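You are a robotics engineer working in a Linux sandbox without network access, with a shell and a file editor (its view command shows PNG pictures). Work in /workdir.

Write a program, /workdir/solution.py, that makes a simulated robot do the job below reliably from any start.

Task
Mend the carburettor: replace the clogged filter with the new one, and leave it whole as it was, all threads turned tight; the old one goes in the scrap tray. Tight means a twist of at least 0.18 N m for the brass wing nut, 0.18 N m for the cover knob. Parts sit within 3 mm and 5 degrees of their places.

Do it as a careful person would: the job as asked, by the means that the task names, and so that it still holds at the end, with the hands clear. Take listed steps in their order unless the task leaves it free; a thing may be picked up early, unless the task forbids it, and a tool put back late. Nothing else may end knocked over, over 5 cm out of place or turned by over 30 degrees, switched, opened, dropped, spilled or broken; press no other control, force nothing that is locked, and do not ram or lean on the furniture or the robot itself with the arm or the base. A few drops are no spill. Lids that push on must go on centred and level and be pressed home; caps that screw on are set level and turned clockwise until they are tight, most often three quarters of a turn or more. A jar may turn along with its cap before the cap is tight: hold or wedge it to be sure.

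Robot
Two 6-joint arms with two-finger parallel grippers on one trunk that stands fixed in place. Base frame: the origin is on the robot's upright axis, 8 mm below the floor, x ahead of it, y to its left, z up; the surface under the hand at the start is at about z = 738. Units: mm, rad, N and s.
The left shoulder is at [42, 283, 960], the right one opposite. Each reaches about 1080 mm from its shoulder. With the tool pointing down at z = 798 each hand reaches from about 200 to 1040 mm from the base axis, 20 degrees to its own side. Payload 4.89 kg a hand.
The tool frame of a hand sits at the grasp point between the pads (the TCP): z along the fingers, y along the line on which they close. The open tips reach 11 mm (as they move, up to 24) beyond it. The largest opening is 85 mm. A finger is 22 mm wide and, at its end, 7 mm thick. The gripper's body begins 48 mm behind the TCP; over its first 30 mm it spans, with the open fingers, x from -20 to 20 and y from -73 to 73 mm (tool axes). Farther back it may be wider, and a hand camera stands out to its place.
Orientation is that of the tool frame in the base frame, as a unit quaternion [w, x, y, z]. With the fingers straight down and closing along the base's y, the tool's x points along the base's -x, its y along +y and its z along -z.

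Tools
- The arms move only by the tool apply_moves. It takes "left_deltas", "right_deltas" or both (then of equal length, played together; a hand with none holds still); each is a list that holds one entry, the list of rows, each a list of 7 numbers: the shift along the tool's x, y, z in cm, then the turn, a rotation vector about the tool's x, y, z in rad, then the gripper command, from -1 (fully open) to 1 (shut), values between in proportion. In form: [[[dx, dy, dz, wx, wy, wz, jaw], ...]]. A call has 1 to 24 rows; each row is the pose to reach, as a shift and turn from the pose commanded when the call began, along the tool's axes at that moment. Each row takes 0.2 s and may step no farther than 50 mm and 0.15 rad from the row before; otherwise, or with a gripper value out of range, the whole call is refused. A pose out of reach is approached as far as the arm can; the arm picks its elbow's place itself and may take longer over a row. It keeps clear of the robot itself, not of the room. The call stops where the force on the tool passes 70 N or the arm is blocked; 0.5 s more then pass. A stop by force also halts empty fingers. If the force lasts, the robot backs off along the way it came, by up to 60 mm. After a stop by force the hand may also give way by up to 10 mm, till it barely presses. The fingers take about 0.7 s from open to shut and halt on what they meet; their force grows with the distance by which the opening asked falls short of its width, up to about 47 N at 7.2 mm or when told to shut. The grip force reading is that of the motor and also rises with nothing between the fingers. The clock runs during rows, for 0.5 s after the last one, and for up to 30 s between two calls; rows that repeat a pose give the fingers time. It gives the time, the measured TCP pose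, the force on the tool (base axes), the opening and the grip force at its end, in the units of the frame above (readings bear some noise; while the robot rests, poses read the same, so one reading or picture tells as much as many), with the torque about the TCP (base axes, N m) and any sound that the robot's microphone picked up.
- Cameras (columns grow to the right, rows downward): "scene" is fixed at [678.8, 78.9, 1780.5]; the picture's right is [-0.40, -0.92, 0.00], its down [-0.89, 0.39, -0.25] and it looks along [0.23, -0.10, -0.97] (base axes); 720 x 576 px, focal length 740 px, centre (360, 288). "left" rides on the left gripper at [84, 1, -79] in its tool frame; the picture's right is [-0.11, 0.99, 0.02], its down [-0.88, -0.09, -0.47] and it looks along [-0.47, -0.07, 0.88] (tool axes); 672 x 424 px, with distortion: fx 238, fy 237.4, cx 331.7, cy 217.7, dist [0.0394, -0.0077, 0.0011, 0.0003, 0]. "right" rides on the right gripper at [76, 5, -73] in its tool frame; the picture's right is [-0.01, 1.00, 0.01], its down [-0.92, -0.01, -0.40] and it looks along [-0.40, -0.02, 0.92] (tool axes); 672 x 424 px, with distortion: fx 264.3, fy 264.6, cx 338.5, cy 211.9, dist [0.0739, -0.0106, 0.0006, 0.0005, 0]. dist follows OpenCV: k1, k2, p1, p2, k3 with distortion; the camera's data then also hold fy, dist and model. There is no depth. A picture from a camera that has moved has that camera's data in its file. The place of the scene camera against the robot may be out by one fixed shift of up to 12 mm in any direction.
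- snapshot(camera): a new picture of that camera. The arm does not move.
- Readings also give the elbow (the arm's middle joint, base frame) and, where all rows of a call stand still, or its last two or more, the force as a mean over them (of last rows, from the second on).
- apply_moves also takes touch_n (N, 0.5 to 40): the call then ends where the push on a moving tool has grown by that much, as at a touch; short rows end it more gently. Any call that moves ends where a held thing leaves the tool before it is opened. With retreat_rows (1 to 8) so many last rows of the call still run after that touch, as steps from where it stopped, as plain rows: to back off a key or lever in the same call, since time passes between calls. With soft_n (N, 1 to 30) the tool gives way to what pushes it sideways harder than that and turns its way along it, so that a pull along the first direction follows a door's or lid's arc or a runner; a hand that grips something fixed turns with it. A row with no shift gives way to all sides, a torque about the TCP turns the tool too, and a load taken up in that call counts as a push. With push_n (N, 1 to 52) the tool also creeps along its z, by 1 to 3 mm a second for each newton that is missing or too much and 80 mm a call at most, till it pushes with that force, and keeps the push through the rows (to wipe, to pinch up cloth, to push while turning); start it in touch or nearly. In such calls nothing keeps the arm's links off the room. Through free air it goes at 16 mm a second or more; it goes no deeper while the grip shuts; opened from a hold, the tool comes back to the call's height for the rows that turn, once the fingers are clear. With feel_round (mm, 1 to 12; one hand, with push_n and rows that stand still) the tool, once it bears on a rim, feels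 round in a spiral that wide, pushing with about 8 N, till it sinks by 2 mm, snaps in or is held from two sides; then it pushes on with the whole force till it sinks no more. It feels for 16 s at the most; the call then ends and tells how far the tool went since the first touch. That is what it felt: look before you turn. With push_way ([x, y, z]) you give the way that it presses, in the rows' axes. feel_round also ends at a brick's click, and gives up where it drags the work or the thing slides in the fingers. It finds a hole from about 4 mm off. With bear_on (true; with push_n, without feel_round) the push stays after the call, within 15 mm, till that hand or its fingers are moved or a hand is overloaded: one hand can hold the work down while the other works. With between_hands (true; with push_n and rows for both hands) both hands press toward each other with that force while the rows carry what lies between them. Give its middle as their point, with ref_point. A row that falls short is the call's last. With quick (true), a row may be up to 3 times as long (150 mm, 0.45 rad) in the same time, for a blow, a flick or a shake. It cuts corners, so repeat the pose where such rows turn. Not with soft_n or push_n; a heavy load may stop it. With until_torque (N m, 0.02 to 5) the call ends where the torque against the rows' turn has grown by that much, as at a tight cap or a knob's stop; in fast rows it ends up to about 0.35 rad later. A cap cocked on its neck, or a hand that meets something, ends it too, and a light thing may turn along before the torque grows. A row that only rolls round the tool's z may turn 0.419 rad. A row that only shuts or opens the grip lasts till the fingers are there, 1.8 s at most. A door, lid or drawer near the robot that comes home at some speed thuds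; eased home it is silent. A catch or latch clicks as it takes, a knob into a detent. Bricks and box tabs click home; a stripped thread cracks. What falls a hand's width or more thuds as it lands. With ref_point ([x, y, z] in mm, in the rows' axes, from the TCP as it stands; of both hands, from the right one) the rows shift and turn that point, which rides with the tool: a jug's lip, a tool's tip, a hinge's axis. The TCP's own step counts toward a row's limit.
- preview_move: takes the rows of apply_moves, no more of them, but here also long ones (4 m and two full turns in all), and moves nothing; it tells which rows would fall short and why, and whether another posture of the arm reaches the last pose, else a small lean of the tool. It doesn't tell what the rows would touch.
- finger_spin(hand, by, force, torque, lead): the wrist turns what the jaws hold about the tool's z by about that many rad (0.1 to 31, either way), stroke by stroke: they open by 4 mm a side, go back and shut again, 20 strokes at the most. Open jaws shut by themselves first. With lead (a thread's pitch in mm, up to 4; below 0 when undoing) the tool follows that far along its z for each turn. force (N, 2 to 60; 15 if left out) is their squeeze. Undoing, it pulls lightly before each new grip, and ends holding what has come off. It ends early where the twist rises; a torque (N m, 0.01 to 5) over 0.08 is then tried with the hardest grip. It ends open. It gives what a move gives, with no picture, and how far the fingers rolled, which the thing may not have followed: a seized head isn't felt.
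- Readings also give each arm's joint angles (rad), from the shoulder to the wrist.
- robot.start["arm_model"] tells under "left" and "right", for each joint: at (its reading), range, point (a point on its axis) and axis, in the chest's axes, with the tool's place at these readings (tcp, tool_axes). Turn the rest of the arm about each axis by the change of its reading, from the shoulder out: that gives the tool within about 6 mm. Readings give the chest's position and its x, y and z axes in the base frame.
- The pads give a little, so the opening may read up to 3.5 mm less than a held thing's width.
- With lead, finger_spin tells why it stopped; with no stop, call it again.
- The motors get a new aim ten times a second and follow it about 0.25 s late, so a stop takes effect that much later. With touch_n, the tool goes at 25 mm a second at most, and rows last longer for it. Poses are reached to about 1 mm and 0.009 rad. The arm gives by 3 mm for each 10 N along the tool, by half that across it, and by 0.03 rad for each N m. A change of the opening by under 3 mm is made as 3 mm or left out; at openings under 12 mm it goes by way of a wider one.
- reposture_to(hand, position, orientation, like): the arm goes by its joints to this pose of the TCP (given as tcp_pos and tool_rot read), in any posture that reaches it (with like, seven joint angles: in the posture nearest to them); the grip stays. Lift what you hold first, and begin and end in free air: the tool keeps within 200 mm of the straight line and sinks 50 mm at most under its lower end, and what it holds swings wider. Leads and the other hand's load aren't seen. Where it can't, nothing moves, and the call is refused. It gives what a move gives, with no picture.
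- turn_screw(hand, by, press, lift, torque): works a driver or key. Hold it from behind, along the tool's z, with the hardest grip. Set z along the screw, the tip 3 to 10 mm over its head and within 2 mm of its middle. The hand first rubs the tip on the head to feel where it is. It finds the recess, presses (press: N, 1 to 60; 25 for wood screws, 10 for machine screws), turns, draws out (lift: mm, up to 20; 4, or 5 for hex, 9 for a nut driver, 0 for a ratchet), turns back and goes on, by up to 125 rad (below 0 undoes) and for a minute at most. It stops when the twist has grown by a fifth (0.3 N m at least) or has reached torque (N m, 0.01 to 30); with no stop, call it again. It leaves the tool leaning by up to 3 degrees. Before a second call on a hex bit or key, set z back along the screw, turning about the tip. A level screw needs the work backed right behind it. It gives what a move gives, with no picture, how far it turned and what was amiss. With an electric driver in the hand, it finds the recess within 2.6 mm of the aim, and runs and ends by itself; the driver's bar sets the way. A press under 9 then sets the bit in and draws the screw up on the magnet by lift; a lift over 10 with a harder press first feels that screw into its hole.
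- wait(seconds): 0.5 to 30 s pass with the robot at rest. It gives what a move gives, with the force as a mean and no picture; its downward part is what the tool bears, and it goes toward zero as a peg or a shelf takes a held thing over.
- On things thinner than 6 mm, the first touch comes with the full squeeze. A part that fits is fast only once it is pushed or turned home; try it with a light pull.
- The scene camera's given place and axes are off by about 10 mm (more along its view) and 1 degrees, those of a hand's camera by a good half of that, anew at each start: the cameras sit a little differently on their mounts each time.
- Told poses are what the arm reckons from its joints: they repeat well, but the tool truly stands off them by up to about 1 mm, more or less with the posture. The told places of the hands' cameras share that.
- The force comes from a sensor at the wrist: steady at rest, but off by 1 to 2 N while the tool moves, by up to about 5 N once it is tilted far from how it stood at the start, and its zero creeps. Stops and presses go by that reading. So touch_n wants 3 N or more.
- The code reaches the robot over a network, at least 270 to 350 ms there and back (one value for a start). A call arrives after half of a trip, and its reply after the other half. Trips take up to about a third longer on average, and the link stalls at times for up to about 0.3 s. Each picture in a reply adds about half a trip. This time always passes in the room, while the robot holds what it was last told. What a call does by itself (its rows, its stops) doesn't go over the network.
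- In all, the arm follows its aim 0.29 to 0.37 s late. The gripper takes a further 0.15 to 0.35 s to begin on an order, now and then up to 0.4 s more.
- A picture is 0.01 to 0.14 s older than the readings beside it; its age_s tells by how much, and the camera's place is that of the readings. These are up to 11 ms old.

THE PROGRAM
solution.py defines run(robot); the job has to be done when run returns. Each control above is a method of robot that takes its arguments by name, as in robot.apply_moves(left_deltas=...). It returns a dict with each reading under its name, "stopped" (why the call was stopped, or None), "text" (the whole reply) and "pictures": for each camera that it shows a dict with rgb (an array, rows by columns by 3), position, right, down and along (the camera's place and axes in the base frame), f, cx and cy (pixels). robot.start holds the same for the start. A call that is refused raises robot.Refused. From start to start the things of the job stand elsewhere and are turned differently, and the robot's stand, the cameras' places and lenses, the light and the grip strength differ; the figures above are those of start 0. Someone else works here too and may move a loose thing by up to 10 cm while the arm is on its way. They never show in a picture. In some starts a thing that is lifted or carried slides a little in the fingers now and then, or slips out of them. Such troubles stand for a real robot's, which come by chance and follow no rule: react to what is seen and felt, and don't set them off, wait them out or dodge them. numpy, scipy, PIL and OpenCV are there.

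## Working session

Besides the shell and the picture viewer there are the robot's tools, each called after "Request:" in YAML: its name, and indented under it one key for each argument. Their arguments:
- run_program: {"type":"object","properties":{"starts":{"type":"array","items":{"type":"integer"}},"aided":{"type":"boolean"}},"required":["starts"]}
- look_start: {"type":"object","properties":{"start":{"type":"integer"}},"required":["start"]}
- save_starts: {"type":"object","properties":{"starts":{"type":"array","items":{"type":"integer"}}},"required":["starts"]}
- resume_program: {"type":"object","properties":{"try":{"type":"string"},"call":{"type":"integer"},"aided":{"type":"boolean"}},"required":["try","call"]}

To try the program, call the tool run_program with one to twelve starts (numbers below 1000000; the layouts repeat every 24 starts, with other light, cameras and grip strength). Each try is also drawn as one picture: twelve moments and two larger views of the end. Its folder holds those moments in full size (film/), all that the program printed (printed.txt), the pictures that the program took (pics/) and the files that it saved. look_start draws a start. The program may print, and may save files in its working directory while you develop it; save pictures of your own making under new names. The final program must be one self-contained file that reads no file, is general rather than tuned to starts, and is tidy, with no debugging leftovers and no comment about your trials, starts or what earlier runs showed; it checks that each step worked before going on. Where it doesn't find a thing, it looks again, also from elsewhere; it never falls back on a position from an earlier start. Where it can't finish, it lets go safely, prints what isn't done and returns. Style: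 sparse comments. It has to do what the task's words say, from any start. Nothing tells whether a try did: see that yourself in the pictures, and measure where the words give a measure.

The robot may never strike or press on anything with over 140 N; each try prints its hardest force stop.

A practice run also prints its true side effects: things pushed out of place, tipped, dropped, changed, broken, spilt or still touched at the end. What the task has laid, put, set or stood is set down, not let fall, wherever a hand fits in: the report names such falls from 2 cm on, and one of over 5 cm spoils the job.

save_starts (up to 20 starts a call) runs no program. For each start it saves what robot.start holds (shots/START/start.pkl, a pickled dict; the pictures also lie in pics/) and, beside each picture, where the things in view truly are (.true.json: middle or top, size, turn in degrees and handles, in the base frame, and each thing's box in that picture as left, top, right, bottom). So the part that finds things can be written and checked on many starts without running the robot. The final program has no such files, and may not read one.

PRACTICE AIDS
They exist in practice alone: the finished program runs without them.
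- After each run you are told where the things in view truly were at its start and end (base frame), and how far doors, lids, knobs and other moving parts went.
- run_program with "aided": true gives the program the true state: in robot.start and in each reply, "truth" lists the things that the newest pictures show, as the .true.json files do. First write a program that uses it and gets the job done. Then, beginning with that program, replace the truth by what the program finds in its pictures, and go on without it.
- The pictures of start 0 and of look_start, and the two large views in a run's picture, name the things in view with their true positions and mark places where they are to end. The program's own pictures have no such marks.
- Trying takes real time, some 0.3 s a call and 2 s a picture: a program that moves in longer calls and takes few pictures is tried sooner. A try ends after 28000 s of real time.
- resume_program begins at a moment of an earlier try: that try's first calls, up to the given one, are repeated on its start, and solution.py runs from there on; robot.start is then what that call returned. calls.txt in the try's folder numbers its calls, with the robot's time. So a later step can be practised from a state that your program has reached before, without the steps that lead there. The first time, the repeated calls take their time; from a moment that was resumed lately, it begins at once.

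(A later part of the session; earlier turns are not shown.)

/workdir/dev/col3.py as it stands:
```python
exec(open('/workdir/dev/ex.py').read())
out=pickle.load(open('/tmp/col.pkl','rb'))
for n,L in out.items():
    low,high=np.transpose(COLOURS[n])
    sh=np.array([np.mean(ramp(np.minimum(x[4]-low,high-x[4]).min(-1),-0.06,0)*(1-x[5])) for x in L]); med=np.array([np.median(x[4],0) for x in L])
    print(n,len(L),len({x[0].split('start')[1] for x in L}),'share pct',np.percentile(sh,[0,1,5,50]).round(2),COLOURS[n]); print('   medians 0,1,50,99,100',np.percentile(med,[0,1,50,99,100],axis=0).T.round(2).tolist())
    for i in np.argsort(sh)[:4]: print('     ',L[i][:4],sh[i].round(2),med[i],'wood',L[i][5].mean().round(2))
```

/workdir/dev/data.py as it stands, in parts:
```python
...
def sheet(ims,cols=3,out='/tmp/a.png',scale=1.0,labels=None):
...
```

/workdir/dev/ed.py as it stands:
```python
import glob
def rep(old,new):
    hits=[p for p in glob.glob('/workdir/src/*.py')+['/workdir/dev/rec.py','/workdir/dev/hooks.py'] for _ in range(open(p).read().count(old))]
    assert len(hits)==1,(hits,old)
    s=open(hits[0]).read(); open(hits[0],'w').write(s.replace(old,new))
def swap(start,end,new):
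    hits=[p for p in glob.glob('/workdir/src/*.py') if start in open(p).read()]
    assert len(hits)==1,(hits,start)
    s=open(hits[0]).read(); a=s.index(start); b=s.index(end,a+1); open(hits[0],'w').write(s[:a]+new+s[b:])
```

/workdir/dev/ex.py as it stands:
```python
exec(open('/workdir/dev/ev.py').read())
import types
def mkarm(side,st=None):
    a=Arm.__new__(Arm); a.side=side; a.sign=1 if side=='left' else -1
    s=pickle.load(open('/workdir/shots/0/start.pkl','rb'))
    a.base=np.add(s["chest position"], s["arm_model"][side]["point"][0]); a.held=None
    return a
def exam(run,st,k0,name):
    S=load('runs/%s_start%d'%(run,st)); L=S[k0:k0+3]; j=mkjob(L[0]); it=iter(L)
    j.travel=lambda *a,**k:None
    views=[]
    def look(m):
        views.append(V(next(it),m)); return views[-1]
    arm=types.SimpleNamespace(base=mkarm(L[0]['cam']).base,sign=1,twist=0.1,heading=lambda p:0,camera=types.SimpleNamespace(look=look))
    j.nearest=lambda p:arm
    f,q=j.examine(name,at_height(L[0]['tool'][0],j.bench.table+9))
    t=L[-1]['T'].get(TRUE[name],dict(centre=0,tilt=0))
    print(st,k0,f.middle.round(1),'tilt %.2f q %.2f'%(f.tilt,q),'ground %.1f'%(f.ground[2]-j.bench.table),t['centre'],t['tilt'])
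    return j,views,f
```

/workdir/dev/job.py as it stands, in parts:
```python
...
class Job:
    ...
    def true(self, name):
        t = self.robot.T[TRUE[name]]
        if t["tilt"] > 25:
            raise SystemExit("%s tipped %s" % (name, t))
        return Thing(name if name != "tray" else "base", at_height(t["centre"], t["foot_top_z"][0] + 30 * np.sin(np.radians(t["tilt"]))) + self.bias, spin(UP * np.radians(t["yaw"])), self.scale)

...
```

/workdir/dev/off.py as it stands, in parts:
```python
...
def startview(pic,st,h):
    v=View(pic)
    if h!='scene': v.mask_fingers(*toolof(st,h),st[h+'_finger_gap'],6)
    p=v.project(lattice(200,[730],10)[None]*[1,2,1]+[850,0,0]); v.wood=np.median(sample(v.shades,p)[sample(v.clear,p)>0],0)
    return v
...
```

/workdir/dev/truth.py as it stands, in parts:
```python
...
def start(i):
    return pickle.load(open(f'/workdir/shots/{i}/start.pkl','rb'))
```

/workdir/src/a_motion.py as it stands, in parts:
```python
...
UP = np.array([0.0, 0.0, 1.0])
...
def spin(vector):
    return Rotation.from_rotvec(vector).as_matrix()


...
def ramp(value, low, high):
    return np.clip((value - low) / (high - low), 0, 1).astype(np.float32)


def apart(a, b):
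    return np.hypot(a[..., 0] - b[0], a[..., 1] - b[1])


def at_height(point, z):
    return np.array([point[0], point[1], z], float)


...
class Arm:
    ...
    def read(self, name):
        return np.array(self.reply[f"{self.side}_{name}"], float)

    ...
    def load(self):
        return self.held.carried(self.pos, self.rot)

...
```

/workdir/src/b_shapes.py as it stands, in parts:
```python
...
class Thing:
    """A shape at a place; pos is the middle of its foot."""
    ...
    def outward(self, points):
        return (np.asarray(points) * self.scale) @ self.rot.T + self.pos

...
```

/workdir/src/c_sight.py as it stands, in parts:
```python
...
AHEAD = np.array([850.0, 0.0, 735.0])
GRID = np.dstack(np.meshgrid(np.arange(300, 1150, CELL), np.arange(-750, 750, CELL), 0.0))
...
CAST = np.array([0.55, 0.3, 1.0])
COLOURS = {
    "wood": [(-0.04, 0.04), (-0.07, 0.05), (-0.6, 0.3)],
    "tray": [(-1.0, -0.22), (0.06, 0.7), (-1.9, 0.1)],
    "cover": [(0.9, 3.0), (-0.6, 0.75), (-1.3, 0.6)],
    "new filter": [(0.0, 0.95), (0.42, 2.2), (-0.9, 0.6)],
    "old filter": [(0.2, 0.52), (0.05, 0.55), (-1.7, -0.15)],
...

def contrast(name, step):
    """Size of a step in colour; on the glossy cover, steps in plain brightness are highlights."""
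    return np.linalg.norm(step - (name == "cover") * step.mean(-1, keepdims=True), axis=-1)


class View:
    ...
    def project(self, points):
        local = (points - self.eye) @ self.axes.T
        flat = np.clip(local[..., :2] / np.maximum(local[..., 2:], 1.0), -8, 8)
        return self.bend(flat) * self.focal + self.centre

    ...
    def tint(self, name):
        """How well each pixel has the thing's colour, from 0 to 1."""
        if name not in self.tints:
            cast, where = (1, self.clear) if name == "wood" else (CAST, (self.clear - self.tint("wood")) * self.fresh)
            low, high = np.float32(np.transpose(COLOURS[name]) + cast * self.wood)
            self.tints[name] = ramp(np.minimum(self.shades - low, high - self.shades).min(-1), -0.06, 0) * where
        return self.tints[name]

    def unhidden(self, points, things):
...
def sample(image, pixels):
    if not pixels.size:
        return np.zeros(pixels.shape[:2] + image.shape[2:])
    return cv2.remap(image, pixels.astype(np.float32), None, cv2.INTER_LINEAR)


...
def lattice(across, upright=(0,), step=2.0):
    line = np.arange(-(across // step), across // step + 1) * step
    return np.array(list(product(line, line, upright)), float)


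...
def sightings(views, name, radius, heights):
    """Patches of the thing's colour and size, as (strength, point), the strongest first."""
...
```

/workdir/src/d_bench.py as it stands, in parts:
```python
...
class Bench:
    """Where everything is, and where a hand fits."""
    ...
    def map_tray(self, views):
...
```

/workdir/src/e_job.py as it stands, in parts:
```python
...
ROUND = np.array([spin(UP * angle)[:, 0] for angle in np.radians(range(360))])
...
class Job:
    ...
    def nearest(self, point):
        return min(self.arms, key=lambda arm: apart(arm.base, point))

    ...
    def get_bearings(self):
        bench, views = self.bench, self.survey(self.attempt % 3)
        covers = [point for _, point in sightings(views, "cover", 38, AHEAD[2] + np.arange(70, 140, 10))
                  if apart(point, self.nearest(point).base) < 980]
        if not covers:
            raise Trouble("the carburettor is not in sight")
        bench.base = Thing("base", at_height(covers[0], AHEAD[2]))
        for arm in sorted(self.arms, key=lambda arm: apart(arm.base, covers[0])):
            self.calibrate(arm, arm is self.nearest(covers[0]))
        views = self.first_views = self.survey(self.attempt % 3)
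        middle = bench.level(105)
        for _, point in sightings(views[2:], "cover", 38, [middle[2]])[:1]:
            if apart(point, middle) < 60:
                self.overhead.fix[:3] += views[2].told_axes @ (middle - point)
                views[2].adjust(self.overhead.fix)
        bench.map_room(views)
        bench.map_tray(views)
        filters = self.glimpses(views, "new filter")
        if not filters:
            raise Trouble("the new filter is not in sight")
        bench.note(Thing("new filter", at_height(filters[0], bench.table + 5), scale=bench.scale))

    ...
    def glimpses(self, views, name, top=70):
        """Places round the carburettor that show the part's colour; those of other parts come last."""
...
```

Request:
save_starts:
  starts: [5040,5041,5042,5043,5044,5045,5046,5047,5048,5049,5050,5051,5052,5053,5054,5055,5056,5057,5058,5059]

```text
shots/5040: start.pkl, pics/000_scene.true.json, pics/000_right.true.json, pics/000_left.true.json
shots/5041: start.pkl, pics/000_scene.true.json, pics/000_right.true.json, pics/000_left.true.json
shots/5042: start.pkl, pics/000_scene.true.json, pics/000_right.true.json, pics/000_left.true.json
shots/5043: start.pkl, pics/000_scene.true.json, pics/000_right.true.json, pics/000_left.true.json
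shots/5044: start.pkl, pics/000_scene.true.json, pics/000_right.true.json, pics/000_left.true.json
shots/5045: start.pkl, pics/000_scene.true.json, pics/000_right.true.json, pics/000_left.true.json
shots/5046: start.pkl, pics/000_scene.true.json, pics/000_right.true.json, pics/000_left.true.json
shots/5047: start.pkl, pics/000_scene.true.json, pics/000_right.true.json, pics/000_left.true.json
shots/5048: start.pkl, pics/000_scene.true.json, pics/000_right.true.json, pics/000_left.true.json
shots/5049: start.pkl, pics/000_scene.true.json, pics/000_right.true.json, pics/000_left.true.json
shots/5050: start.pkl, pics/000_scene.true.json, pics/000_right.true.json, pics/000_left.true.json
shots/5051: start.pkl, pics/000_scene.true.json, pics/000_right.true.json, pics/000_left.true.json
shots/5052: start.pkl, pics/000_scene.true.json, pics/000_right.true.json, pics/000_left.true.json
shots/5053: start.pkl, pics/000_scene.true.json, pics/000_right.true.json, pics/000_left.true.json
shots/5054: start.pkl, pics/000_scene.true.json, pics/000_right.true.json, pics/000_left.true.json
shots/5055: start.pkl, pics/000_scene.true.json, pics/000_right.true.json, pics/000_left.true.json
shots/5056: start.pkl, pics/000_scene.true.json, pics/000_right.true.json, pics/000_left.true.json
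shots/5057: start.pkl, pics/000_scene.true.json, pics/000_right.true.json, pics/000_left.true.json
shots/5058: start.pkl, pics/000_scene.true.json, pics/000_right.true.json, pics/000_left.true.json
shots/5059: start.pkl, pics/000_scene.true.json, pics/000_right.true.json, pics/000_left.true.json
```

Request:
save_starts:
  starts: [5060,5061,5062,5063,5064,5065,5066,5067,5068,5069,5070,5071,5072,5073,5074,5075,5076,5077,5078,5079]

```text
shots/5060: start.pkl, pics/000_scene.true.json, pics/000_right.true.json, pics/000_left.true.json
shots/5061: start.pkl, pics/000_scene.true.json, pics/000_right.true.json, pics/000_left.true.json
shots/5062: start.pkl, pics/000_scene.true.json, pics/000_right.true.json, pics/000_left.true.json
shots/5063: start.pkl, pics/000_scene.true.json, pics/000_right.true.json, pics/000_left.true.json
shots/5064: start.pkl, pics/000_scene.true.json, pics/000_right.true.json, pics/000_left.true.json
shots/5065: start.pkl, pics/000_scene.true.json, pics/000_right.true.json, pics/000_left.true.json
shots/5066: start.pkl, pics/000_scene.true.json, pics/000_right.true.json, pics/000_left.true.json
shots/5067: start.pkl, pics/000_scene.true.json, pics/000_right.true.json, pics/000_left.true.json
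shots/5068: start.pkl, pics/000_scene.true.json, pics/000_right.true.json, pics/000_left.true.json
shots/5069: start.pkl, pics/000_scene.true.json, pics/000_right.true.json, pics/000_left.true.json
shots/5070: start.pkl, pics/000_scene.true.json, pics/000_right.true.json, pics/000_left.true.json
shots/5071: start.pkl, pics/000_scene.true.json, pics/000_right.true.json, pics/000_left.true.json
shots/5072: start.pkl, pics/000_scene.true.json, pics/000_right.true.json, pics/000_left.true.json
shots/5073: start.pkl, pics/000_scene.true.json, pics/000_right.true.json, pics/000_left.true.json
shots/5074: start.pkl, pics/000_scene.true.json, pics/000_right.true.json, pics/000_left.true.json
shots/5075: start.pkl, pics/000_scene.true.json, pics/000_right.true.json, pics/000_left.true.json
shots/5076: start.pkl, pics/000_scene.true.json, pics/000_right.true.json, pics/000_left.true.json
shots/5077: start.pkl, pics/000_scene.true.json, pics/000_right.true.json, pics/000_left.true.json
shots/5078: start.pkl, pics/000_scene.true.json, pics/000_right.true.json, pics/000_left.true.json
shots/5079: start.pkl, pics/000_scene.true.json, pics/000_right.true.json, pics/000_left.true.json
```

Request:
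save_starts:
  starts: [5080,5081,5082,5083,5084,5085,5086,5087,5088,5089,5090,5091,5092,5093,5094,5095,5096,5097,5098,5099]

```text
shots/5080: start.pkl, pics/000_scene.true.json, pics/000_right.true.json, pics/000_left.true.json
shots/5081: start.pkl, pics/000_scene.true.json, pics/000_right.true.json, pics/000_left.true.json
shots/5082: start.pkl, pics/000_scene.true.json, pics/000_right.true.json, pics/000_left.true.json
shots/5083: start.pkl, pics/000_scene.true.json, pics/000_right.true.json, pics/000_left.true.json
shots/5084: start.pkl, pics/000_scene.true.json, pics/000_right.true.json, pics/000_left.true.json
shots/5085: start.pkl, pics/000_scene.true.json, pics/000_right.true.json, pics/000_left.true.json
shots/5086: start.pkl, pics/000_scene.true.json, pics/000_right.true.json, pics/000_left.true.json
shots/5087: start.pkl, pics/000_scene.true.json, pics/000_right.true.json, pics/000_left.true.json
shots/5088: start.pkl, pics/000_scene.true.json, pics/000_right.true.json, pics/000_left.true.json
shots/5089: start.pkl, pics/000_scene.true.json, pics/000_right.true.json, pics/000_left.true.json
shots/5090: start.pkl, pics/000_scene.true.json, pics/000_right.true.json, pics/000_left.true.json
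shots/5091: start.pkl, pics/000_scene.true.json, pics/000_right.true.json, pics/000_left.true.json
shots/5092: start.pkl, pics/000_scene.true.json, pics/000_right.true.json, pics/000_left.true.json
shots/5093: start.pkl, pics/000_scene.true.json, pics/000_right.true.json, pics/000_left.true.json
shots/5094: start.pkl, pics/000_scene.true.json, pics/000_right.true.json, pics/000_left.true.json
shots/5095: start.pkl, pics/000_scene.true.json, pics/000_right.true.json, pics/000_left.true.json
shots/5096: start.pkl, pics/000_scene.true.json, pics/000_right.true.json, pics/000_left.true.json
shots/5097: start.pkl, pics/000_scene.true.json, pics/000_right.true.json, pics/000_left.true.json
shots/5098: start.pkl, pics/000_scene.true.json, pics/000_right.true.json, pics/000_left.true.json
shots/5099: start.pkl, pics/000_scene.true.json, pics/000_right.true.json, pics/000_left.true.json
```

Request:
save_starts:
  starts: [5100,5101,5102,5103,5104,5105,5106,5107,5108,5109,5110,5111,5112,5113,5114,5115,5116,5117,5118,5119]

```text
shots/5100: start.pkl, pics/000_scene.true.json, pics/000_right.true.json, pics/000_left.true.json
shots/5101: start.pkl, pics/000_scene.true.json, pics/000_right.true.json, pics/000_left.true.json
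shots/5102: start.pkl, pics/000_scene.true.json, pics/000_right.true.json, pics/000_left.true.json
shots/5103: start.pkl, pics/000_scene.true.json, pics/000_right.true.json, pics/000_left.true.json
shots/5104: start.pkl, pics/000_scene.true.json, pics/000_right.true.json, pics/000_left.true.json
shots/5105: start.pkl, pics/000_scene.true.json, pics/000_right.true.json, pics/000_left.true.json
shots/5106: start.pkl, pics/000_scene.true.json, pics/000_right.true.json, pics/000_left.true.json
shots/5107: start.pkl, pics/000_scene.true.json, pics/000_right.true.json, pics/000_left.true.json
shots/5108: start.pkl, pics/000_scene.true.json, pics/000_right.true.json, pics/000_left.true.json
shots/5109: start.pkl, pics/000_scene.true.json, pics/000_right.true.json, pics/000_left.true.json
shots/5110: start.pkl, pics/000_scene.true.json, pics/000_right.true.json, pics/000_left.true.json
shots/5111: start.pkl, pics/000_scene.true.json, pics/000_right.true.json, pics/000_left.true.json
shots/5112: start.pkl, pics/000_scene.true.json, pics/000_right.true.json, pics/000_left.true.json
shots/5113: start.pkl, pics/000_scene.true.json, pics/000_right.true.json, pics/000_left.true.json
shots/5114: start.pkl, pics/000_scene.true.json, pics/000_right.true.json, pics/000_left.true.json
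shots/5115: start.pkl, pics/000_scene.true.json, pics/000_right.true.json, pics/000_left.true.json
shots/5116: start.pkl, pics/000_scene.true.json, pics/000_right.true.json, pics/000_left.true.json
shots/5117: start.pkl, pics/000_scene.true.json, pics/000_right.true.json, pics/000_left.true.json
shots/5118: start.pkl, pics/000_scene.true.json, pics/000_right.true.json, pics/000_left.true.json
shots/5119: start.pkl, pics/000_scene.true.json, pics/000_right.true.json, pics/000_left.true.json
```

Request:
save_starts:
  starts: [5120,5121,5122,5123,5124,5125,5126,5127,5128,5129,5130,5131,5132,5133,5134,5135,5136,5137,5138,5139]

```text
shots/5120: start.pkl, pics/000_scene.true.json, pics/000_right.true.json, pics/000_left.true.json
shots/5121: start.pkl, pics/000_scene.true.json, pics/000_right.true.json, pics/000_left.true.json
shots/5122: start.pkl, pics/000_scene.true.json, pics/000_right.true.json, pics/000_left.true.json
shots/5123: start.pkl, pics/000_scene.true.json, pics/000_right.true.json, pics/000_left.true.json
shots/5124: start.pkl, pics/000_scene.true.json, pics/000_right.true.json, pics/000_left.true.json
shots/5125: start.pkl, pics/000_scene.true.json, pics/000_right.true.json, pics/000_left.true.json
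shots/5126: start.pkl, pics/000_scene.true.json, pics/000_right.true.json, pics/000_left.true.json
shots/5127: start.pkl, pics/000_scene.true.json, pics/000_right.true.json, pics/000_left.true.json
shots/5128: start.pkl, pics/000_scene.true.json, pics/000_right.true.json, pics/000_left.true.json
shots/5129: start.pkl, pics/000_scene.true.json, pics/000_right.true.json, pics/000_left.true.json
shots/5130: start.pkl, pics/000_scene.true.json, pics/000_right.true.json, pics/000_left.true.json
shots/5131: start.pkl, pics/000_scene.true.json, pics/000_right.true.json, pics/000_left.true.json
shots/5132: start.pkl, pics/000_scene.true.json, pics/000_right.true.json, pics/000_left.true.json
shots/5133: start.pkl, pics/000_scene.true.json, pics/000_right.true.json, pics/000_left.true.json
shots/5134: start.pkl, pics/000_scene.true.json, pics/000_right.true.json, pics/000_left.true.json
shots/5135: start.pkl, pics/000_scene.true.json, pics/000_right.true.json, pics/000_left.true.json
shots/5136: start.pkl, pics/000_scene.true.json, pics/000_right.true.json, pics/000_left.true.json
shots/5137: start.pkl, pics/000_scene.true.json, pics/000_right.true.json, pics/000_left.true.json
shots/5138: start.pkl, pics/000_scene.true.json, pics/000_right.true.json, pics/000_left.true.json
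shots/5139: start.pkl, pics/000_scene.true.json, pics/000_right.true.json, pics/000_left.true.json
```

Request:
save_starts:
  starts: [5140,5141,5142,5143,5144,5145,5146,5147,5148,5149,5150,5151,5152,5153,5154,5155,5156,5157,5158,5159]

```text
shots/5140: start.pkl, pics/000_scene.true.json, pics/000_right.true.json, pics/000_left.true.json
shots/5141: start.pkl, pics/000_scene.true.json, pics/000_right.true.json, pics/000_left.true.json
shots/5142: start.pkl, pics/000_scene.true.json, pics/000_right.true.json, pics/000_left.true.json
shots/5143: start.pkl, pics/000_scene.true.json, pics/000_right.true.json, pics/000_left.true.json
shots/5144: start.pkl, pics/000_scene.true.json, pics/000_right.true.json, pics/000_left.true.json
shots/5145: start.pkl, pics/000_scene.true.json, pics/000_right.true.json, pics/000_left.true.json
shots/5146: start.pkl, pics/000_scene.true.json, pics/000_right.true.json, pics/000_left.true.json
shots/5147: start.pkl, pics/000_scene.true.json, pics/000_right.true.json, pics/000_left.true.json
shots/5148: start.pkl, pics/000_scene.true.json, pics/000_right.true.json, pics/000_left.true.json
shots/5149: start.pkl, pics/000_scene.true.json, pics/000_right.true.json, pics/000_left.true.json
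shots/5150: start.pkl, pics/000_scene.true.json, pics/000_right.true.json, pics/000_left.true.json
shots/5151: start.pkl, pics/000_scene.true.json, pics/000_right.true.json, pics/000_left.true.json
shots/5152: start.pkl, pics/000_scene.true.json, pics/000_right.true.json, pics/000_left.true.json
shots/5153: start.pkl, pics/000_scene.true.json, pics/000_right.true.json, pics/000_left.true.json
shots/5154: start.pkl, pics/000_scene.true.json, pics/000_right.true.json, pics/000_left.true.json
shots/5155: start.pkl, pics/000_scene.true.json, pics/000_right.true.json, pics/000_left.true.json
shots/5156: start.pkl, pics/000_scene.true.json, pics/000_right.true.json, pics/000_left.true.json
shots/5157: start.pkl, pics/000_scene.true.json, pics/000_right.true.json, pics/000_left.true.json
shots/5158: start.pkl, pics/000_scene.true.json, pics/000_right.true.json, pics/000_left.true.json
shots/5159: start.pkl, pics/000_scene.true.json, pics/000_right.true.json, pics/000_left.true.json
```

```bash
cd /workdir && ls shots/5000 shots/5000/pics; cat shots/5000/pics/000_left.true.json | head -c 900; cat dev/data.py
```

```text
shots/5000:
pics
start.pkl

shots/5000/pics:
000_left.json
000_left.png
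000_left.true.json
000_right.json
000_right.png
000_right.true.json
000_scene.json
000_scene.png
000_scene.true.json
{"time_s": 0.0, "things": [{"name": "mower carburettor", "centre": [805.0, 77.0, 813.0], "size": [156.0, 125.0, 147.0], "yaw": -77.0, "tilt": 0, "foot_top_z": [739.0, 886.0], "box": [217, 259, 297, 317]}, {"name": "new filter", "centre": [895.0, 278.0, 774.0], "size": [60.0, 60.0, 52.0], "yaw": -35.0, "tilt": 0, "foot_top_z": [748.0, 800.0], "box": [332, 317, 362, 359]}, {"name": "air filter cover", "centre": [805.0, 77.0, 833.0], "size": [80.0, 80.0, 84.0], "yaw": -77.0, "tilt": 0, "foot_top_z": [791.0, 875.0], "box": [205, 291, 266, 360]}, {"name": "cover knob", "centre": [805.0, 77.0, 886.0], "size": [33.0, 33.0, 19.0], "yaw": 63.0, "tilt": 0, "foot_top_z": [877.0, 895.0], "box": [208, 348, 235, 372]}, {"name": "scrap tray", "top": [922.0, -118.0, 743.0], "size": [152.0, 112.0], "yaw": -66.0}]}import pickle, glob, cv2, numpy as np
def load(d):
    S=pickle.load(open(d+'/shots.pkl','rb'))
    for s in S: s['pic']['rgb']=cv2.imdecode(s['pic'].pop('png'),1); s['dir']=d
    return S
def sheet(ims,cols=3,out='/tmp/a.png',scale=1.0,labels=None):
    ims=[cv2.resize(np.ascontiguousarray(i),None,fx=scale,fy=scale,interpolation=cv2.INTER_AREA if scale<1 else cv2.INTER_CUBIC) for i in ims]
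    h=max(i.shape[0] for i in ims); w=max(i.shape[1] for i in ims)
    W=np.zeros((h*((len(ims)+cols-1)//cols),w*min(cols,len(ims)),3),'u1')
    for j,i in enumerate(ims):
        if i.ndim==2: i=np.dstack([i]*3)
        if labels: i=cv2.putText(i.copy(),str(labels[j]),(3,14),0,0.5,(0,255,255),1)
        W[(j//cols)*h:(j//cols)*h+i.shape[0],(j%cols)*w:(j%cols)*w+i.shape[1]]=i
    cv2.imwrite(out,W[...,::-1])
```

```bash
cd /workdir && cat > dev/col4.py <<'EOF'
exec(open('/workdir/dev/ex.py').read())
import json,os
out=collections.defaultdict(list)
for d in sorted(glob.glob('shots/*')):
    st=pickle.load(open(d+'/start.pkl','rb'))
    for h in ('left','right','scene'):
        v=startview(st['pictures'][h],st,h); T={t['name']+('/top' if 'top' in t else ''):t for t in json.load(open(d+'/pics/000_%s.true.json'%h))['things']}
        def add(n,px):
            px=px[:,sample(v.clear,px)[0]>0]
            if px.shape[1]>25: out[n].append(('start'+d[6:],0,'',h,sample(v.shades,px)[0]-CAST*v.wood,sample(v.tint('wood'),px)[0],v.wood))
        for n,r,z in (('cover',31,66),('new filter',24,52)):
            t=T.get(TRUE[n])
            if not t or 'box' not in t or t['tilt']>3: continue
            th=Thing(n,at_height(t['centre'],t['foot_top_z'][0]),scale=t['size'][2]/(83.1 if n=='cover' else 52))
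            p=v.project(th.cloud); b=np.array(t['box'],float)
            if np.abs(np.ptp(p,axis=0)-(b[2:]-b[:2])).max()>4: continue
            off=(b[2:]+b[:2])/2-(p.min(0)+p.max(0))/2-0.5
            pts=th.outward(ROUND[::3]*r+z*UP); pts=pts[v.unhidden(pts+UP,[th,Thing('knob',th.top)] if n=='cover' else [])]
            if len(pts): add(n,v.project(pts)[None]+off)
        t=T.get('scrap tray/top')
        if t: add('tray',v.project(np.array(t['top'])+lattice(25,step=5))[None])
pickle.dump(dict(out),open('/tmp/col4.pkl','wb'))
EOF
time python dev/col4.py; sed -i "s#open('/tmp/col.pkl'#open(sys.argv[1]#" dev/col3.py; python dev/col3.py /tmp/col4.pkl
```

```text
new filter 476 194 share pct [0.   0.   0.48 1.  ] [(0.0, 0.95), (0.42, 2.2), (-0.9, 0.6)]
   medians 0,1,50,99,100 [[0.41, 0.49, 0.64, 0.81, 0.86], [0.2, 0.3, 0.72, 1.6, 1.97], [-0.12, -0.05, 0.2, 0.45, 0.53]]
      ('start5153', 0, '', 'left') 0.0 [0.66 0.29 0.06] wood 0.0
      ('start5130', 0, '', 'left') 0.0 [0.69 0.29 0.12] wood 0.0
      ('start5108', 0, '', 'left') 0.0 [0.59 0.23 0.1 ] wood 0.0
      ('start5063', 0, '', 'left') 0.0 [ 0.49  0.2  -0.04] wood 0.0
tray 519 212 share pct [0.72 0.88 0.99 1.  ] [(-1.0, -0.22), (0.06, 0.7), (-1.9, 0.1)]
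   medians 0,1,50,99,100 [[-0.61, -0.57, -0.41, -0.25, -0.2], [0.06, 0.11, 0.24, 0.41, 0.49], [-0.79, -0.66, -0.42, -0.17, -0.12]]
      ('start5002', 0, '', 'right') 0.72 [-0.2   0.14 -0.39] wood 0.0
      ('start5154', 0, '', 'left') 0.75 [-0.32  0.22 -0.44] wood 0.0
      ('start5070', 0, '', 'left') 0.75 [-0.38  0.31 -0.45] wood 0.0
      ('start5150', 0, '', 'scene') 0.82 [-0.36  0.26 -0.79] wood 0.11
cover 329 210 share pct [0.   0.16 0.33 0.8 ] [(0.9, 3.0), (-0.6, 0.75), (-1.3, 0.6)]
   medians 0,1,50,99,100 [[0.26, 0.44, 1.19, 1.5, 1.75], [-0.48, -0.4, 0.05, 0.72, 1.01], [-0.37, -0.34, -0.08, 0.16, 0.29]]
      ('start5147', 0, '', 'left') 0.0 [ 0.32 -0.02  0.06] wood 0.0
      ('start5098', 0, '', 'left') 0.07 [ 0.61  0.02 -0.07] wood 0.0
      ('start10', 0, '', 'left') 0.15 [0.55 0.05 0.14] wood 0.0
      ('start5081', 0, '', 'scene') 0.16 [ 1.24  1.01 -0.04] wood 0.0
real	0m23.413s
user	0m21.878s
sys	0m0.962s
```

```bash
cd /workdir && cat > /tmp/t.py <<'EOF'
exec(open('/workdir/dev/ex.py').read())
ims=[];labs=[]
for s,h in ((5153,'left'),(5108,'left'),(5063,'left'),(5147,'left'),(5098,'left'),(5002,'right')):
    ims.append(pickle.load(open('shots/%d/start.pkl'%s,'rb'))['pictures'][h]['rgb'][150:,60:600]); labs.append(s)
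sheet(ims,2,labels=labs)
out=pickle.load(open('/tmp/col4.pkl','rb'))
L=out['new filter']; med=np.array([np.median(x[4],0) for x in L])
for i in np.argsort(med[:,1])[:14]: print(L[i][0],L[i][3],med[i],L[i][6])
print()
for i in np.argsort(med[:,0])[:6]: print(L[i][0],L[i][3],med[i],L[i][6])
print(np.percentile([x[6] for x in L],[0,1,50,99,100],axis=0))
EOF
python /tmp/t.py
```

```text
start5063 left [ 0.49  0.2  -0.04] [0.11 0.25 5.33]
start5108 left [0.59 0.23 0.1 ] [0.21 0.3  5.33]
start5022 scene [0.58 0.25 0.27] [0.14 0.32 5.06]
start5130 left [0.69 0.29 0.12] [0.16 0.25 5.13]
start5153 left [0.66 0.29 0.06] [0.2  0.16 5.25]
start12 left [0.63 0.31 0.13] [0.18 0.43 5.29]
start5111 left [0.67 0.31 0.15] [0.14 0.37 5.12]
start35 right [0.77 0.31 0.11] [0.23 0.27 5.19]
start35 left [0.67 0.32 0.12] [0.25 0.27 5.11]
start5080 left [0.52 0.32 0.13] [0.07 0.36 5.39]
start5051 left [0.54 0.33 0.14] [0.28 0.2  5.11]
start5130 scene [0.66 0.35 0.17] [0.07 0.26 5.15]
start5151 right [0.61 0.36 0.37] [0.1  0.32 5.08]
start5033 left [0.57 0.36 0.17] [0.03 0.2  5.03]

start5154 left [ 0.41  0.54 -0.01] [0.11 0.37 5.56]
start5122 left [ 0.44  0.98 -0.  ] [0.1  0.28 5.56]
start5071 left [ 0.46  0.8  -0.01] [0.03 0.31 5.56]
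start5102 right [ 0.47  0.36 -0.05] [0.1  0.26 5.48]
start5102 left [ 0.49  0.55 -0.  ] [0.01 0.34 5.56]
start5141 left [0.49 0.64 0.13] [0.23 0.24 5.42]
[[-0.03  0.06  4.64]
 [ 0.02  0.1   4.86]
 [ 0.18  0.29  5.14]
 [ 0.35  0.63  5.55]
 [ 0.37  0.72  5.56]]
```

View /tmp/a.png

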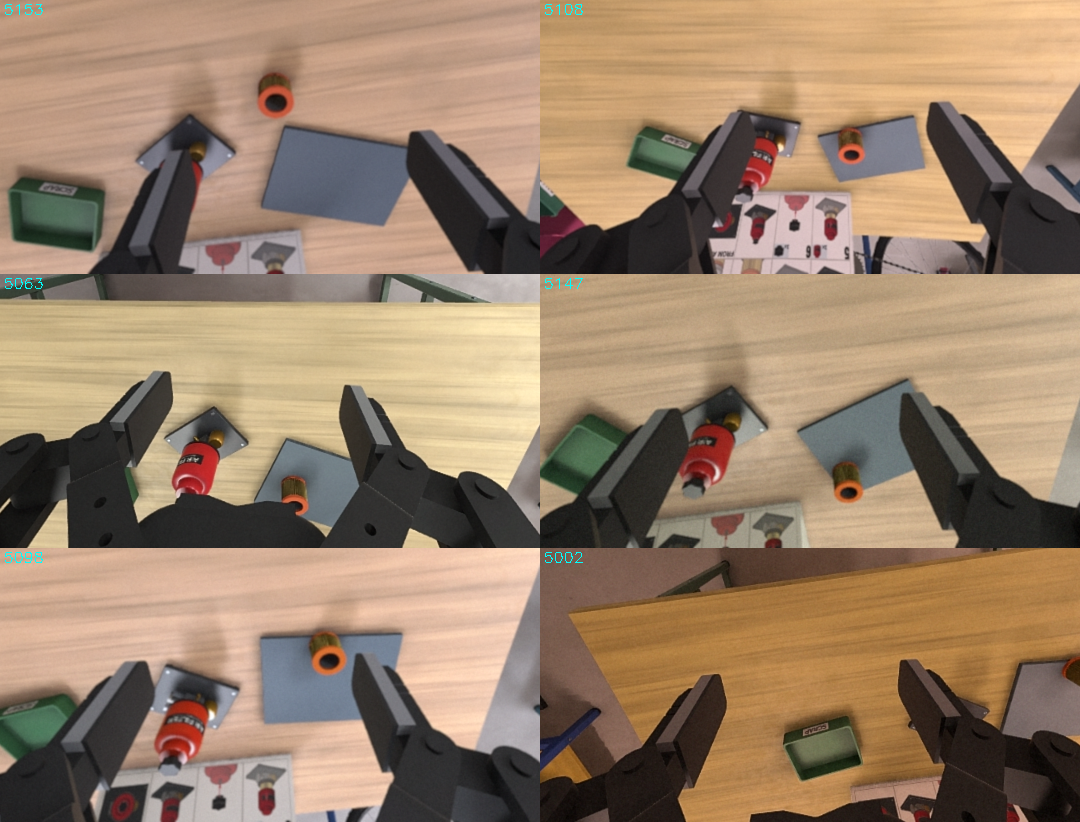

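```bash
cd /workdir && python - <<'EOF'
s=open('dev/col4.py').read()
s=s.replace("pickle.dump(","""        t=T.get('cover knob')
        if t and 'box' in t:
            b=np.array(t['box'],float); c=(b[2:]+b[:2])/2-0.5; r=(b[2:]-b[:2]).min()/5
            if (b[2:]-b[:2]).min()>17: add('knob',(c+lattice(3,step=1)[:,:2]*r/3)[None])
        t=T.get('mower carburettor')
        if t and 'box' in t:
            th=Thing('base',at_height(t['centre'],t['foot_top_z'][0]),spin(UP*np.radians(t['yaw'])))
            pts=th.outward(lattice(50,[12.5],5)*[1.2,0.9,1]); pts=pts[v.unhidden(pts,[Thing('cover',th.pos+UP*z,scale=1.3) for z in (5,50)])]
            if len(pts): add('base',v.project(pts)[None])
        t=T.get('air cleaner board')
        if t: add('board',v.project(np.array(t['centre'])+lattice(25,step=5))[None])
pickle.dump(""")
open('dev/col4.py','w').write(s)
EOF
python dev/col4.py; sed -i 's/^for n,L in out.items():/COLOURS["board"]=COLOURS["tray"]\nfor n,L in out.items():/' dev/col3.py; python dev/col3.py /tmp/col4.pkl | grep -A5 "^knob\|^base\|^board"
```

```text
base 520 212 share pct [0.01 0.22 0.44 0.95] [(-0.25, 0.05), (-0.3, 0.06), (-1.9, -0.2)]
   medians 0,1,50,99,100 [[-0.19, -0.17, -0.07, 0.12, 0.26], [-0.21, -0.2, -0.06, 0.16, 0.4], [-1.36, -1.26, -0.85, -0.13, 0.01]]
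      ('start5150', 0, '', 'scene') 0.01 [0.12 0.08 0.01] wood 0.87
      ('start5049', 0, '', 'scene') 0.1 [ 0.12  0.12 -0.14] wood 0.89
      ('start5024', 0, '', 'scene') 0.13 [ 0.26  0.11 -0.36] wood 0.3
      ('start5111', 0, '', 'scene') 0.2 [ 0.03  0.34 -0.32] wood 0.64
board 147 57 share pct [0. 0. 0. 0.] [(-1.0, -0.22), (0.06, 0.7), (-1.9, 0.1)]
   medians 0,1,50,99,100 [[-0.28, -0.24, -0.14, 0.63, 0.65], [-0.25, -0.22, -0.09, 1.0, 1.19], [-1.16, -0.91, -0.37, -0.01, 0.02]]
      ('start0', 0, '', 'left') 0.0 [ 0.18  0.05 -0.27] wood 0.0
      ('start0', 0, '', 'scene') 0.0 [-0.13 -0.2  -0.09] wood 0.0
      ('start1', 0, '', 'left') 0.0 [-0.12 -0.12 -0.29] wood 0.0
      ('start1', 0, '', 'scene') 0.0 [-0.16 -0.1  -0.37] wood 0.0
--
knob 289 212 share pct [0.42 0.54 0.85 1.  ] [(-0.2, 0.05), (-0.2, 0.06), (-1.9, -0.3)]
   medians 0,1,50,99,100 [[-0.18, -0.15, -0.06, 0.02, 0.03], [-0.18, -0.18, -0.05, 0.05, 0.09], [-1.29, -1.24, -0.96, -0.32, -0.18]]
      ('start5132', 0, '', 'left') 0.42 [-0.07  0.09 -0.57] wood 0.0
      ('start5000', 0, '', 'left') 0.43 [-0.04 -0.04 -0.18] wood 0.0
      ('start5005', 0, '', 'left') 0.5 [-0.08 -0.08 -0.27] wood 0.0
      ('start5002', 0, '', 'left') 0.55 [-0.05 -0.1  -0.35] wood 0.0
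```

```bash
cd /workdir && cat > /tmp/e.py <<'EOF'
exec(open('/workdir/dev/ed.py').read())
swap('COLOURS = {','\n\n\ndef contrast','''COLOURS = [
    ("wood", (-0.04, 0.04), (-0.07, 0.05), (-0.6, 0.3)),
    ("tray", (-1.0, -0.18), (0.04, 0.7), (-1.9, 0.1)),
    ("cover", (0.9, 3.0), (-1.0, 2.6), (-1.3, 0.6)),
    ("new filter", (0.45, 0.9), (0.18, 2.6), (-0.5, 0.7)),
    ("new filter", (0.0, 0.95), (0.45, 2.6), (-0.9, 0.7)),
    ("old filter", (0.15, 0.55), (0.03, 0.62), (-1.7, -0.15)),
    ("nut", (-0.04, 0.42), (0.34, 2.0), (-1.2, 0.6)),
    ("plate", (-0.25, 0.05), (-0.25, 0.09), (-0.6, 0.8)),
    ("knob", (-0.25, 0.07), (-0.25, 0.1), (-2.0, -0.22)),
    ("base", (-0.25, 0.07), (-0.3, 0.1), (-1.9, -0.2)),
]''')
rep('''            low, high = np.float32(np.transpose(COLOURS[name]) + cast * self.wood)
            self.tints[name] = ramp(np.minimum(self.shades - low, high - self.shades).min(-1), -0.06, 0) * where
''','''            boxes = [np.float32(np.transpose(box) + cast * self.wood) for owner, *box in COLOURS if owner == name]
            depth = np.max([np.minimum(self.shades - low, high - self.shades).min(-1) for low, high in boxes], 0)
            self.tints[name] = ramp(depth, -0.06, 0) * where
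''')
rep('''        filters = self.glimpses(views, "new filter")
''','''        filters = [point for point in self.glimpses(views, "new filter") if apart(point, middle) > 90]
''')
EOF
python /tmp/e.py; cat > dev/col3.py <<'EOF'
exec(open('/workdir/dev/ex.py').read())
out=pickle.load(open(sys.argv[1],'rb'))
def share(n,x): return np.mean(np.max([ramp(np.minimum(x[4]-np.transpose(b)[0],np.transpose(b)[1]-x[4]).min(-1),-0.06,0) for o,*b in COLOURS if o==n],0)*(1-x[5]))
for n,L in out.items():
    sh=np.array([share(n.replace('board','tray'),x) for x in L]); med=np.array([np.median(x[4],0) for x in L])
    print(n,len(L),'share pct',np.percentile(sh,[0,1,5,50,100]).round(2))
    for i in np.argsort(sh)[:2]: print('     ',L[i][:4],sh[i].round(2),med[i],'wood',L[i][5].mean().round(2))
EOF
python dev/col3.py /tmp/col.pkl; python dev/col3.py /tmp/col4.pkl | grep share; cat dev/pcal.py dev/evplan.py
```

```text
knob 453 share pct [0.87 0.9  0.93 0.98 1.  ]
      ('034_start236', 24, 'mounted', 'right') 0.87 [ 0.   -0.1  -1.01] wood 0.03
      ('032_start215', 24, 'mounted', 'left') 0.89 [ 0.03 -0.05 -0.81] wood 0.0
cover 488 share pct [0.85 0.88 0.9  0.94 1.  ]
      ('034_start242', 31, 'mounted', 'left') 0.85 [ 1.08  0.44 -0.15] wood 0.0
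      ('026_start54', 33, 'mounted', 'left') 0.86 [ 1.3  -0.17 -0.28] wood 0.0
nut 408 share pct [0.38 0.46 0.6  0.92 1.  ]
      ('032_start209', 34, 'mounted', 'left') 0.38 [-0.07  0.24  0.05] wood 0.03
      ('026_start56', 34, 'mounted', 'left') 0.4 [ 0.14  0.29 -0.34] wood 0.24
plate 405 share pct [0.7  0.86 0.91 0.99 1.  ]
      ('027_start91', 94, 'held', 'right') 0.7 [-0.1  -0.04 -0.5 ] wood 0.0
      ('028_start98', 84, 'held', 'left') 0.76 [-0.06  0.05 -0.39] wood 0.02
base 170 share pct [0.85 0.86 0.89 0.92 1.  ]
      ('035_start235', 48, 'mounted', 'right') 0.85 [-0.13 -0.01 -0.84] wood 0.01
      ('034_start233', 49, 'mounted', 'left') 0.86 [-0.09 -0.02 -0.76] wood 0.0
old filter 250 share pct [0.88 0.89 0.94 0.99 1.  ]
      ('026_start51', 51, 'mounted', 'right') 0.88 [ 0.3   0.21 -0.55] wood 0.0
      ('032_start209', 52, 'loose', 'left') 0.88 [ 0.27  0.28 -0.58] wood 0.01
new filter 370 share pct [0.67 0.74 0.93 1.   1.  ]
      ('026_start51', 60, 'held', 'right') 0.67 [0.68 0.67 0.06] wood 0.0
      ('026_start51', 59, 'loose', 'right') 0.71 [0.68 0.68 0.07] wood 0.0
new filter 476 share pct [0.61 0.76 1.   1.   1.  ]
tray 519 share pct [0.77 0.92 1.   1.   1.  ]
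base 520 share pct [0.01 0.25 0.45 0.96 1.  ]
board 147 share pct [0.   0.   0.   0.   0.58]
cover 329 share pct [0.   0.18 0.37 0.8  1.  ]
knob 289 share pct [0.49 0.89 0.95 1.   1.  ]
exec(open('/workdir/dev/ev.py').read())
import json,types,os
from PIL import Image
def pic(p):
    d=json.load(open(p[:-4]+'.json')); d['rgb']=np.array(Image.open(p).convert('RGB')); return d
def pics(d): return [(int(os.path.basename(p).split('_')[0]),os.path.basename(p).split('_')[1][:-4],p) for p in sorted(glob.glob(d+'/pics/*.png'),key=lambda p:int(os.path.basename(p).split('_')[0]))]
class FakeRobot:
    Refused=KeyError
    def __init__(s,run,st):
        s.start=pickle.load(open('/workdir/shots/%d/start.pkl'%st,'rb')); s.P=[x for x in pics('/workdir/runs/%s_start%d'%(run,st)) if x[0]]; s.k=0
    def snapshot(s,camera):
        n,c,p=s.P[s.k]; s.k+=1; assert c==camera,(n,c,camera)
        return {'pictures':{c:pic(p)}}
_fit=fit; LAST={}
def fit(*a,**k):
    r=_fit(*a,**k); LAST.setdefault('fits',[]).append((a[0],a[1](r[0]),r)); return r
def replay(run,st,k=0,verbose=True):
    r=FakeRobot(run,st); r.k=k; j=Job(r); j.travel=lambda *a,**k:None; j.use=lambda a:None
    T=[t for t in json.load(open('/workdir/shots/%d/pics/000_scene.true.json'%st)) ] if 0 else None
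    j.feel=lambda arm,p:p[2]; LAST.clear()
    try: j.get_bearings(); res='ok'
    except Trouble as t: res=str(t)
    print(st,res,j.bench.base.pos.round(1),'%.3f'%j.bench.base.scale)
    if verbose:
        for views,things,(v,sh,c) in LAST['fits']: print('  ',v.round(3),'\n      ',sh.mean(1),c.sum(1))
    return j
exec(open('/workdir/dev/ex.py').read())
arms=[mkarm('left'),mkarm('right')]
def full(S,k):
    j=mkjob(S[k]); j.arms=arms; vs=[V(s,6) for s in S if 'get_bearings' in s['tag'] and 'survey' in s['tag']][-3:]
    j.bench.map_room(vs); j.bench.map_tray(vs); return j
def G(a,g,p): return g and '%s c%.1f tw%.2f l%.2f w%.0f'%(a.side[0],g.cost,g.yaw-a.heading(p),g.lean,g.width)
def plan(j,name):
    b=j.bench; f=b.where(name); a=j.handiest(name); place=b.parking(arms)
    if not a: print('  none; way out',b.way_out(j.nearest(f.middle),f,place)); return
    g=b.grasp(a,f); held=f.gripped(g.pos,tool_frame(g.yaw,g.lean)); lean=np.clip(righted(f,g.yaw,g.lean),LEANS[0],LEANS[-1])
    for l in (lean,*LEANS[np.argsort(np.abs(LEANS-lean))]):
        p=b.delivery(a,b.obstacles(f.name,place),held,place,g.yaw-a.heading(f.pos),l,g.width)
        if p:
            e=held.carried(p[0],tool_frame(p[1],l)); print('  ',G(a,g,f.pos),'-> lean %.2f tw %.2f tilt %.2f gap %.1f'%(l,p[1]-a.heading(place),e.tilt,e.ground[2]-b.table),place); break
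if __name__=='__main__':
    for r,st,k,name in (('028',99,86,'plate'),('028',101,114,'knob'),('028',96,65,'old filter'),('028',102,57,'nut'),('028',115,64,'nut'),('028',104,79,'old filter'),('027',95,92,'nut'),('028',98,86,'nut'),('028',100,114,'nut'),('028',97,74,'old filter'),('028',100,103,'plate')):
        t0=time.time(); j=full(load('runs/%s_start%d'%(r,st)),k); print(st,name,end=''); plan(j,name)
    for d in [x[:-10] for x in sorted(glob.glob('runs/02[678]_*/shots.pkl'))]:
        S=load(d); ks=[k for k,s in enumerate(S) if s.get('stack') and s['stack'][0].startswith('take_off(nut') and 'unscrew' in s['stack'][1]]
        if not ks: continue
        j=full(S,ks[0]); b=j.bench; w=j.nearest(b.base.pos); h=arms[w is arms[0]]; y=b.steadying(h)
        tp=b.tray_place(j.nearest(GRID.reshape(-1, 3)[b.tray.argmax()]))
        print(d[5:],y and 'hold tw%.1f l%.2f'%(y[2]-h.heading(y[1]),y[3]),*(G(a,b.grasp(a,b.where(n),g),b.where(n).pos) if (a:=j.handiest(n,g)) else 'NONE' for n,g in (('nut',None),('old filter',tp),('new filter',b.level(STUD)))),sep=' | ')
```

```bash
cd /workdir && cat > dev/evsurvey.py <<'EOF'
exec(open('/workdir/dev/ex.py').read())
import json
arms=[mkarm('left'),mkarm('right')]
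def check(tag,views,T):
    j=Job.__new__(Job); j.arms=arms; b=j.bench=Bench(); c=T['mower carburettor']; b.base=Thing('base',at_height(c['centre'],c['foot_top_z'][0]))
    covers=[p for _,p in sightings(views,"cover",38,AHEAD[2]+np.arange(70,140,10)) if apart(p,j.nearest(p).base)<980]
    F=[p for p in j.glimpses(views,'new filter') if apart(p,b.base.pos)>90]
    try: b.map_tray(views); tr=apart(GRID[b.tray>0].mean(0),T['scrap tray/top']['top']); ar=(b.tray>0).sum()*9/np.prod(T['scrap tray/top']['size'])
    except Trouble: tr=ar=999
    e=[apart(covers[0],c['centre']) if covers else 999, apart(F[0],T['new filter']['centre']) if F else 999,tr,ar]
    if max(e[:3])>32 or not 0.6<ar<1.3: print(tag,np.array(e))
    return e
R=[]
if sys.argv[1]=='runs':
  for d in [x[:-10] for x in sorted(glob.glob('runs/0[23][0-9]_*/shots.pkl'))]:
    if int(d[5:8])<27: continue
    S=load(d); L=[s for s in S if 'get_bearings' in s['tag'] and 'survey' in s['tag']][-3:]
    if L and L[-1]['T']: R.append(check(d,[V(s,6) for s in L],L[-1]['T']))
else:
  for d in sorted(glob.glob('shots/5*')):
    st=pickle.load(open(d+'/start.pkl','rb')); H=('left','right','scene')
    T={t['name']+('/top' if 'top' in t else ''):t for h in H for t in json.load(open(d+'/pics/000_%s.true.json'%h))['things']}
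    if 'new filter' in T: R.append(check(d,[startview(st['pictures'][h],st,h) for h in H],T))
print(len(R),np.percentile(R,[0,50,95,100],axis=0))
EOF
(python dev/evsurvey.py runs > /tmp/r1.txt 2>&1 &) ; python dev/evsurvey.py shots; sleep 45; cat /tmp/r1.txt
```

```text
shots/5 [10.82 21.93  3.01  1.33]
shots/5001 [ 6.08  6.08 10.52  1.34]
shots/5004 [ 3.61 24.41 13.06  1.36]
shots/5005 [20.62 20.25  2.75  1.4 ]
shots/5009 [12.   19.65 13.81  1.44]
shots/5010 [15.81 12.   18.02  1.43]
shots/5012 [25.94  8.54  5.43  1.43]
shots/5013 [18.38 10.82 22.34  1.66]
shots/5016 [30.46 10.44 19.53  1.47]
shots/5018 [18.25 10.2   9.35  1.35]
shots/5019 [41.   14.14 14.7   1.41]
shots/5020 [27.59 33.11 17.78  1.42]
shots/5021 [24.19 16.64 12.53  1.4 ]
shots/5022 [26.17 26.91 16.15  1.47]
shots/5023 [25.32 17.03 12.42  1.57]
shots/5024 [45.49  9.85 28.45  1.09]
shots/5026 [17.   13.34 12.67  1.45]
shots/5027 [39.4   1.41  8.57  1.44]
shots/5028 [ 6.32  6.32 14.37  1.39]
shots/5029 [38.6  16.4  11.36  1.21]
shots/5030 [13.42 17.72 30.93  1.41]
shots/5031 [10.44 41.77 15.92  1.14]
shots/5032 [ 6.   12.04 19.5   1.33]
shots/5034 [32.7  18.97  7.2   1.31]
shots/5038 [20.59 25.    6.83  1.31]
shots/5039 [ 7.81 11.66 10.7   1.45]
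shots/5040 [23.26 27.02 13.49  1.46]
shots/5042 [16.97 13.04 20.09  1.42]
shots/5044 [12.81  9.85  8.64  1.36]
shots/5047 [37.22  5.1   9.53  1.33]
shots/5048 [43.84 12.21 16.16  1.31]
shots/5049 [33.24 45.97 23.51  1.59]
shots/5050 [10.    6.4  16.59  1.4 ]
shots/5052 [22.2   8.54 10.53  1.32]
shots/5054 [12.   17.72  5.82  1.35]
shots/5058 [37.16  9.49  5.7   1.11]
shots/5062 [19.24  5.83 11.69  1.37]
shots/5063 [20.22 26.4  24.33  1.46]
shots/5064 [12.04  9.22  8.82  1.31]
shots/5065 [39.81 11.7   5.95  1.19]
shots/5066 [20.12 10.2  11.3   1.49]
shots/5069 [24.19 33.29  4.35  1.3 ]
shots/5070 [ 3.16 13.    5.4   1.42]
shots/5071 [24.17 23.09  2.69  1.31]
shots/5073 [12.04  5.83 15.87  1.33]
shots/5074 [25.3   7.07 17.05  1.43]
shots/5078 [40.8  23.54 12.74  1.4 ]
shots/5079 [43.38 20.25 10.33  1.14]
shots/5080 [37.95 12.53 15.98  1.17]
shots/5084 [ 9.49  3.16 11.65  1.35]
shots/5088 [38.28  9.22 23.41  1.42]
shots/5089 [21.38 14.14 10.47  1.51]
shots/5092 [36.24  7.21  5.23  1.25]
shots/5094 [ 7.62 22.8   9.76  1.42]
shots/5095 [ 8.06 16.12  2.9   1.36]
shots/5096 [38.6  18.6  17.38  1.57]
shots/5097 [26.57 13.   10.56  1.32]
shots/5099 [ 3.16 13.15  2.69  1.33]
shots/5100 [18.03 14.42 14.14  1.35]
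shots/5101 [24.41 17.8  11.45  1.32]
shots/5102 [ 3.    8.06 11.47  1.33]
shots/5105 [ 9.49 11.18 15.08  1.32]
shots/5111 [35.13 25.3  25.7   1.46]
shots/5117 [36.62 22.8   7.01  1.12]
shots/5119 [26.02  8.06  5.87  1.32]
shots/5121 [18.44  9.22  6.07  1.58]
shots/5122 [13.   12.81 13.13  1.38]
shots/5124 [10.44 12.04 14.78  1.33]
shots/5126 [40.36 16.49 10.98  1.6 ]
shots/5127 [16.64 99.3  18.8   1.4 ]
shots/5128 [15.3  17.26 22.59  1.46]
shots/5130 [24.52 40.02 20.47  1.27]
shots/5132 [15.3   9.22  9.17  1.38]
shots/5138 [15.3   5.1   8.06  1.45]
shots/5139 [17.09 41.63  6.85  1.29]
shots/5140 [ 7.07  5.83 10.66  1.3 ]
shots/5141 [30.59 16.28  3.04  1.52]
shots/5142 [13.89 13.34 20.39  1.4 ]
shots/5143 [ 5.66 28.65  3.91  1.31]
shots/5145 [ 5.83 12.04 11.78  1.4 ]
shots/5146 [15.13 31.05 11.1   1.34]
shots/5150 [37.59 32.2  41.81  1.57]
shots/5153 [12.    1.41 16.43  1.34]
shots/5157 [12.08 43.01  9.35  1.28]
shots/5158 [16.55 18.03 22.12  1.41]
161 [[ 1.    1.41  1.75  1.06]
 [17.   13.6  10.33  1.28]
 [38.6  32.2  22.59  1.51]
 [45.49 99.3  41.81  1.66]]
runs/027_start85 [10.   39.41  4.49  1.25]
runs/028_start100 [ 7.28 43.86  4.92  1.26]
runs/028_start115 [14.04 21.21  8.2   1.31]
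runs/029_start100 [ 7.28 43.86  4.29  1.26]
runs/029_start110 [13.42 37.74  2.56  1.18]
runs/029_start115 [14.04 21.21  8.04  1.3 ]
runs/032_start211 [13.6  12.37 16.08  1.48]
runs/032_start214 [12.04 34.66  6.56  1.18]
runs/034_start238 [18.11 33.02  3.18  1.21]
runs/034_start240 [15.13 40.52  1.83  1.16]
runs/035_start244 [11.7  43.38  2.34  1.22]
runs/035_start247 [13.15 38.83  1.19  1.2 ]
runs/035_start252 [18.03 43.86  3.65  1.16]
runs/036_start259 [2.24 6.71 9.51 1.39]
runs/036_start260 [18.97 16.55 14.9   1.31]
94 [[ 0.    0.    0.53  1.1 ]
 [ 8.57 14.88  3.36  1.2 ]
 [18.06 39.8   8.33  1.29]
 [21.84 43.86 16.08  1.48]]
```

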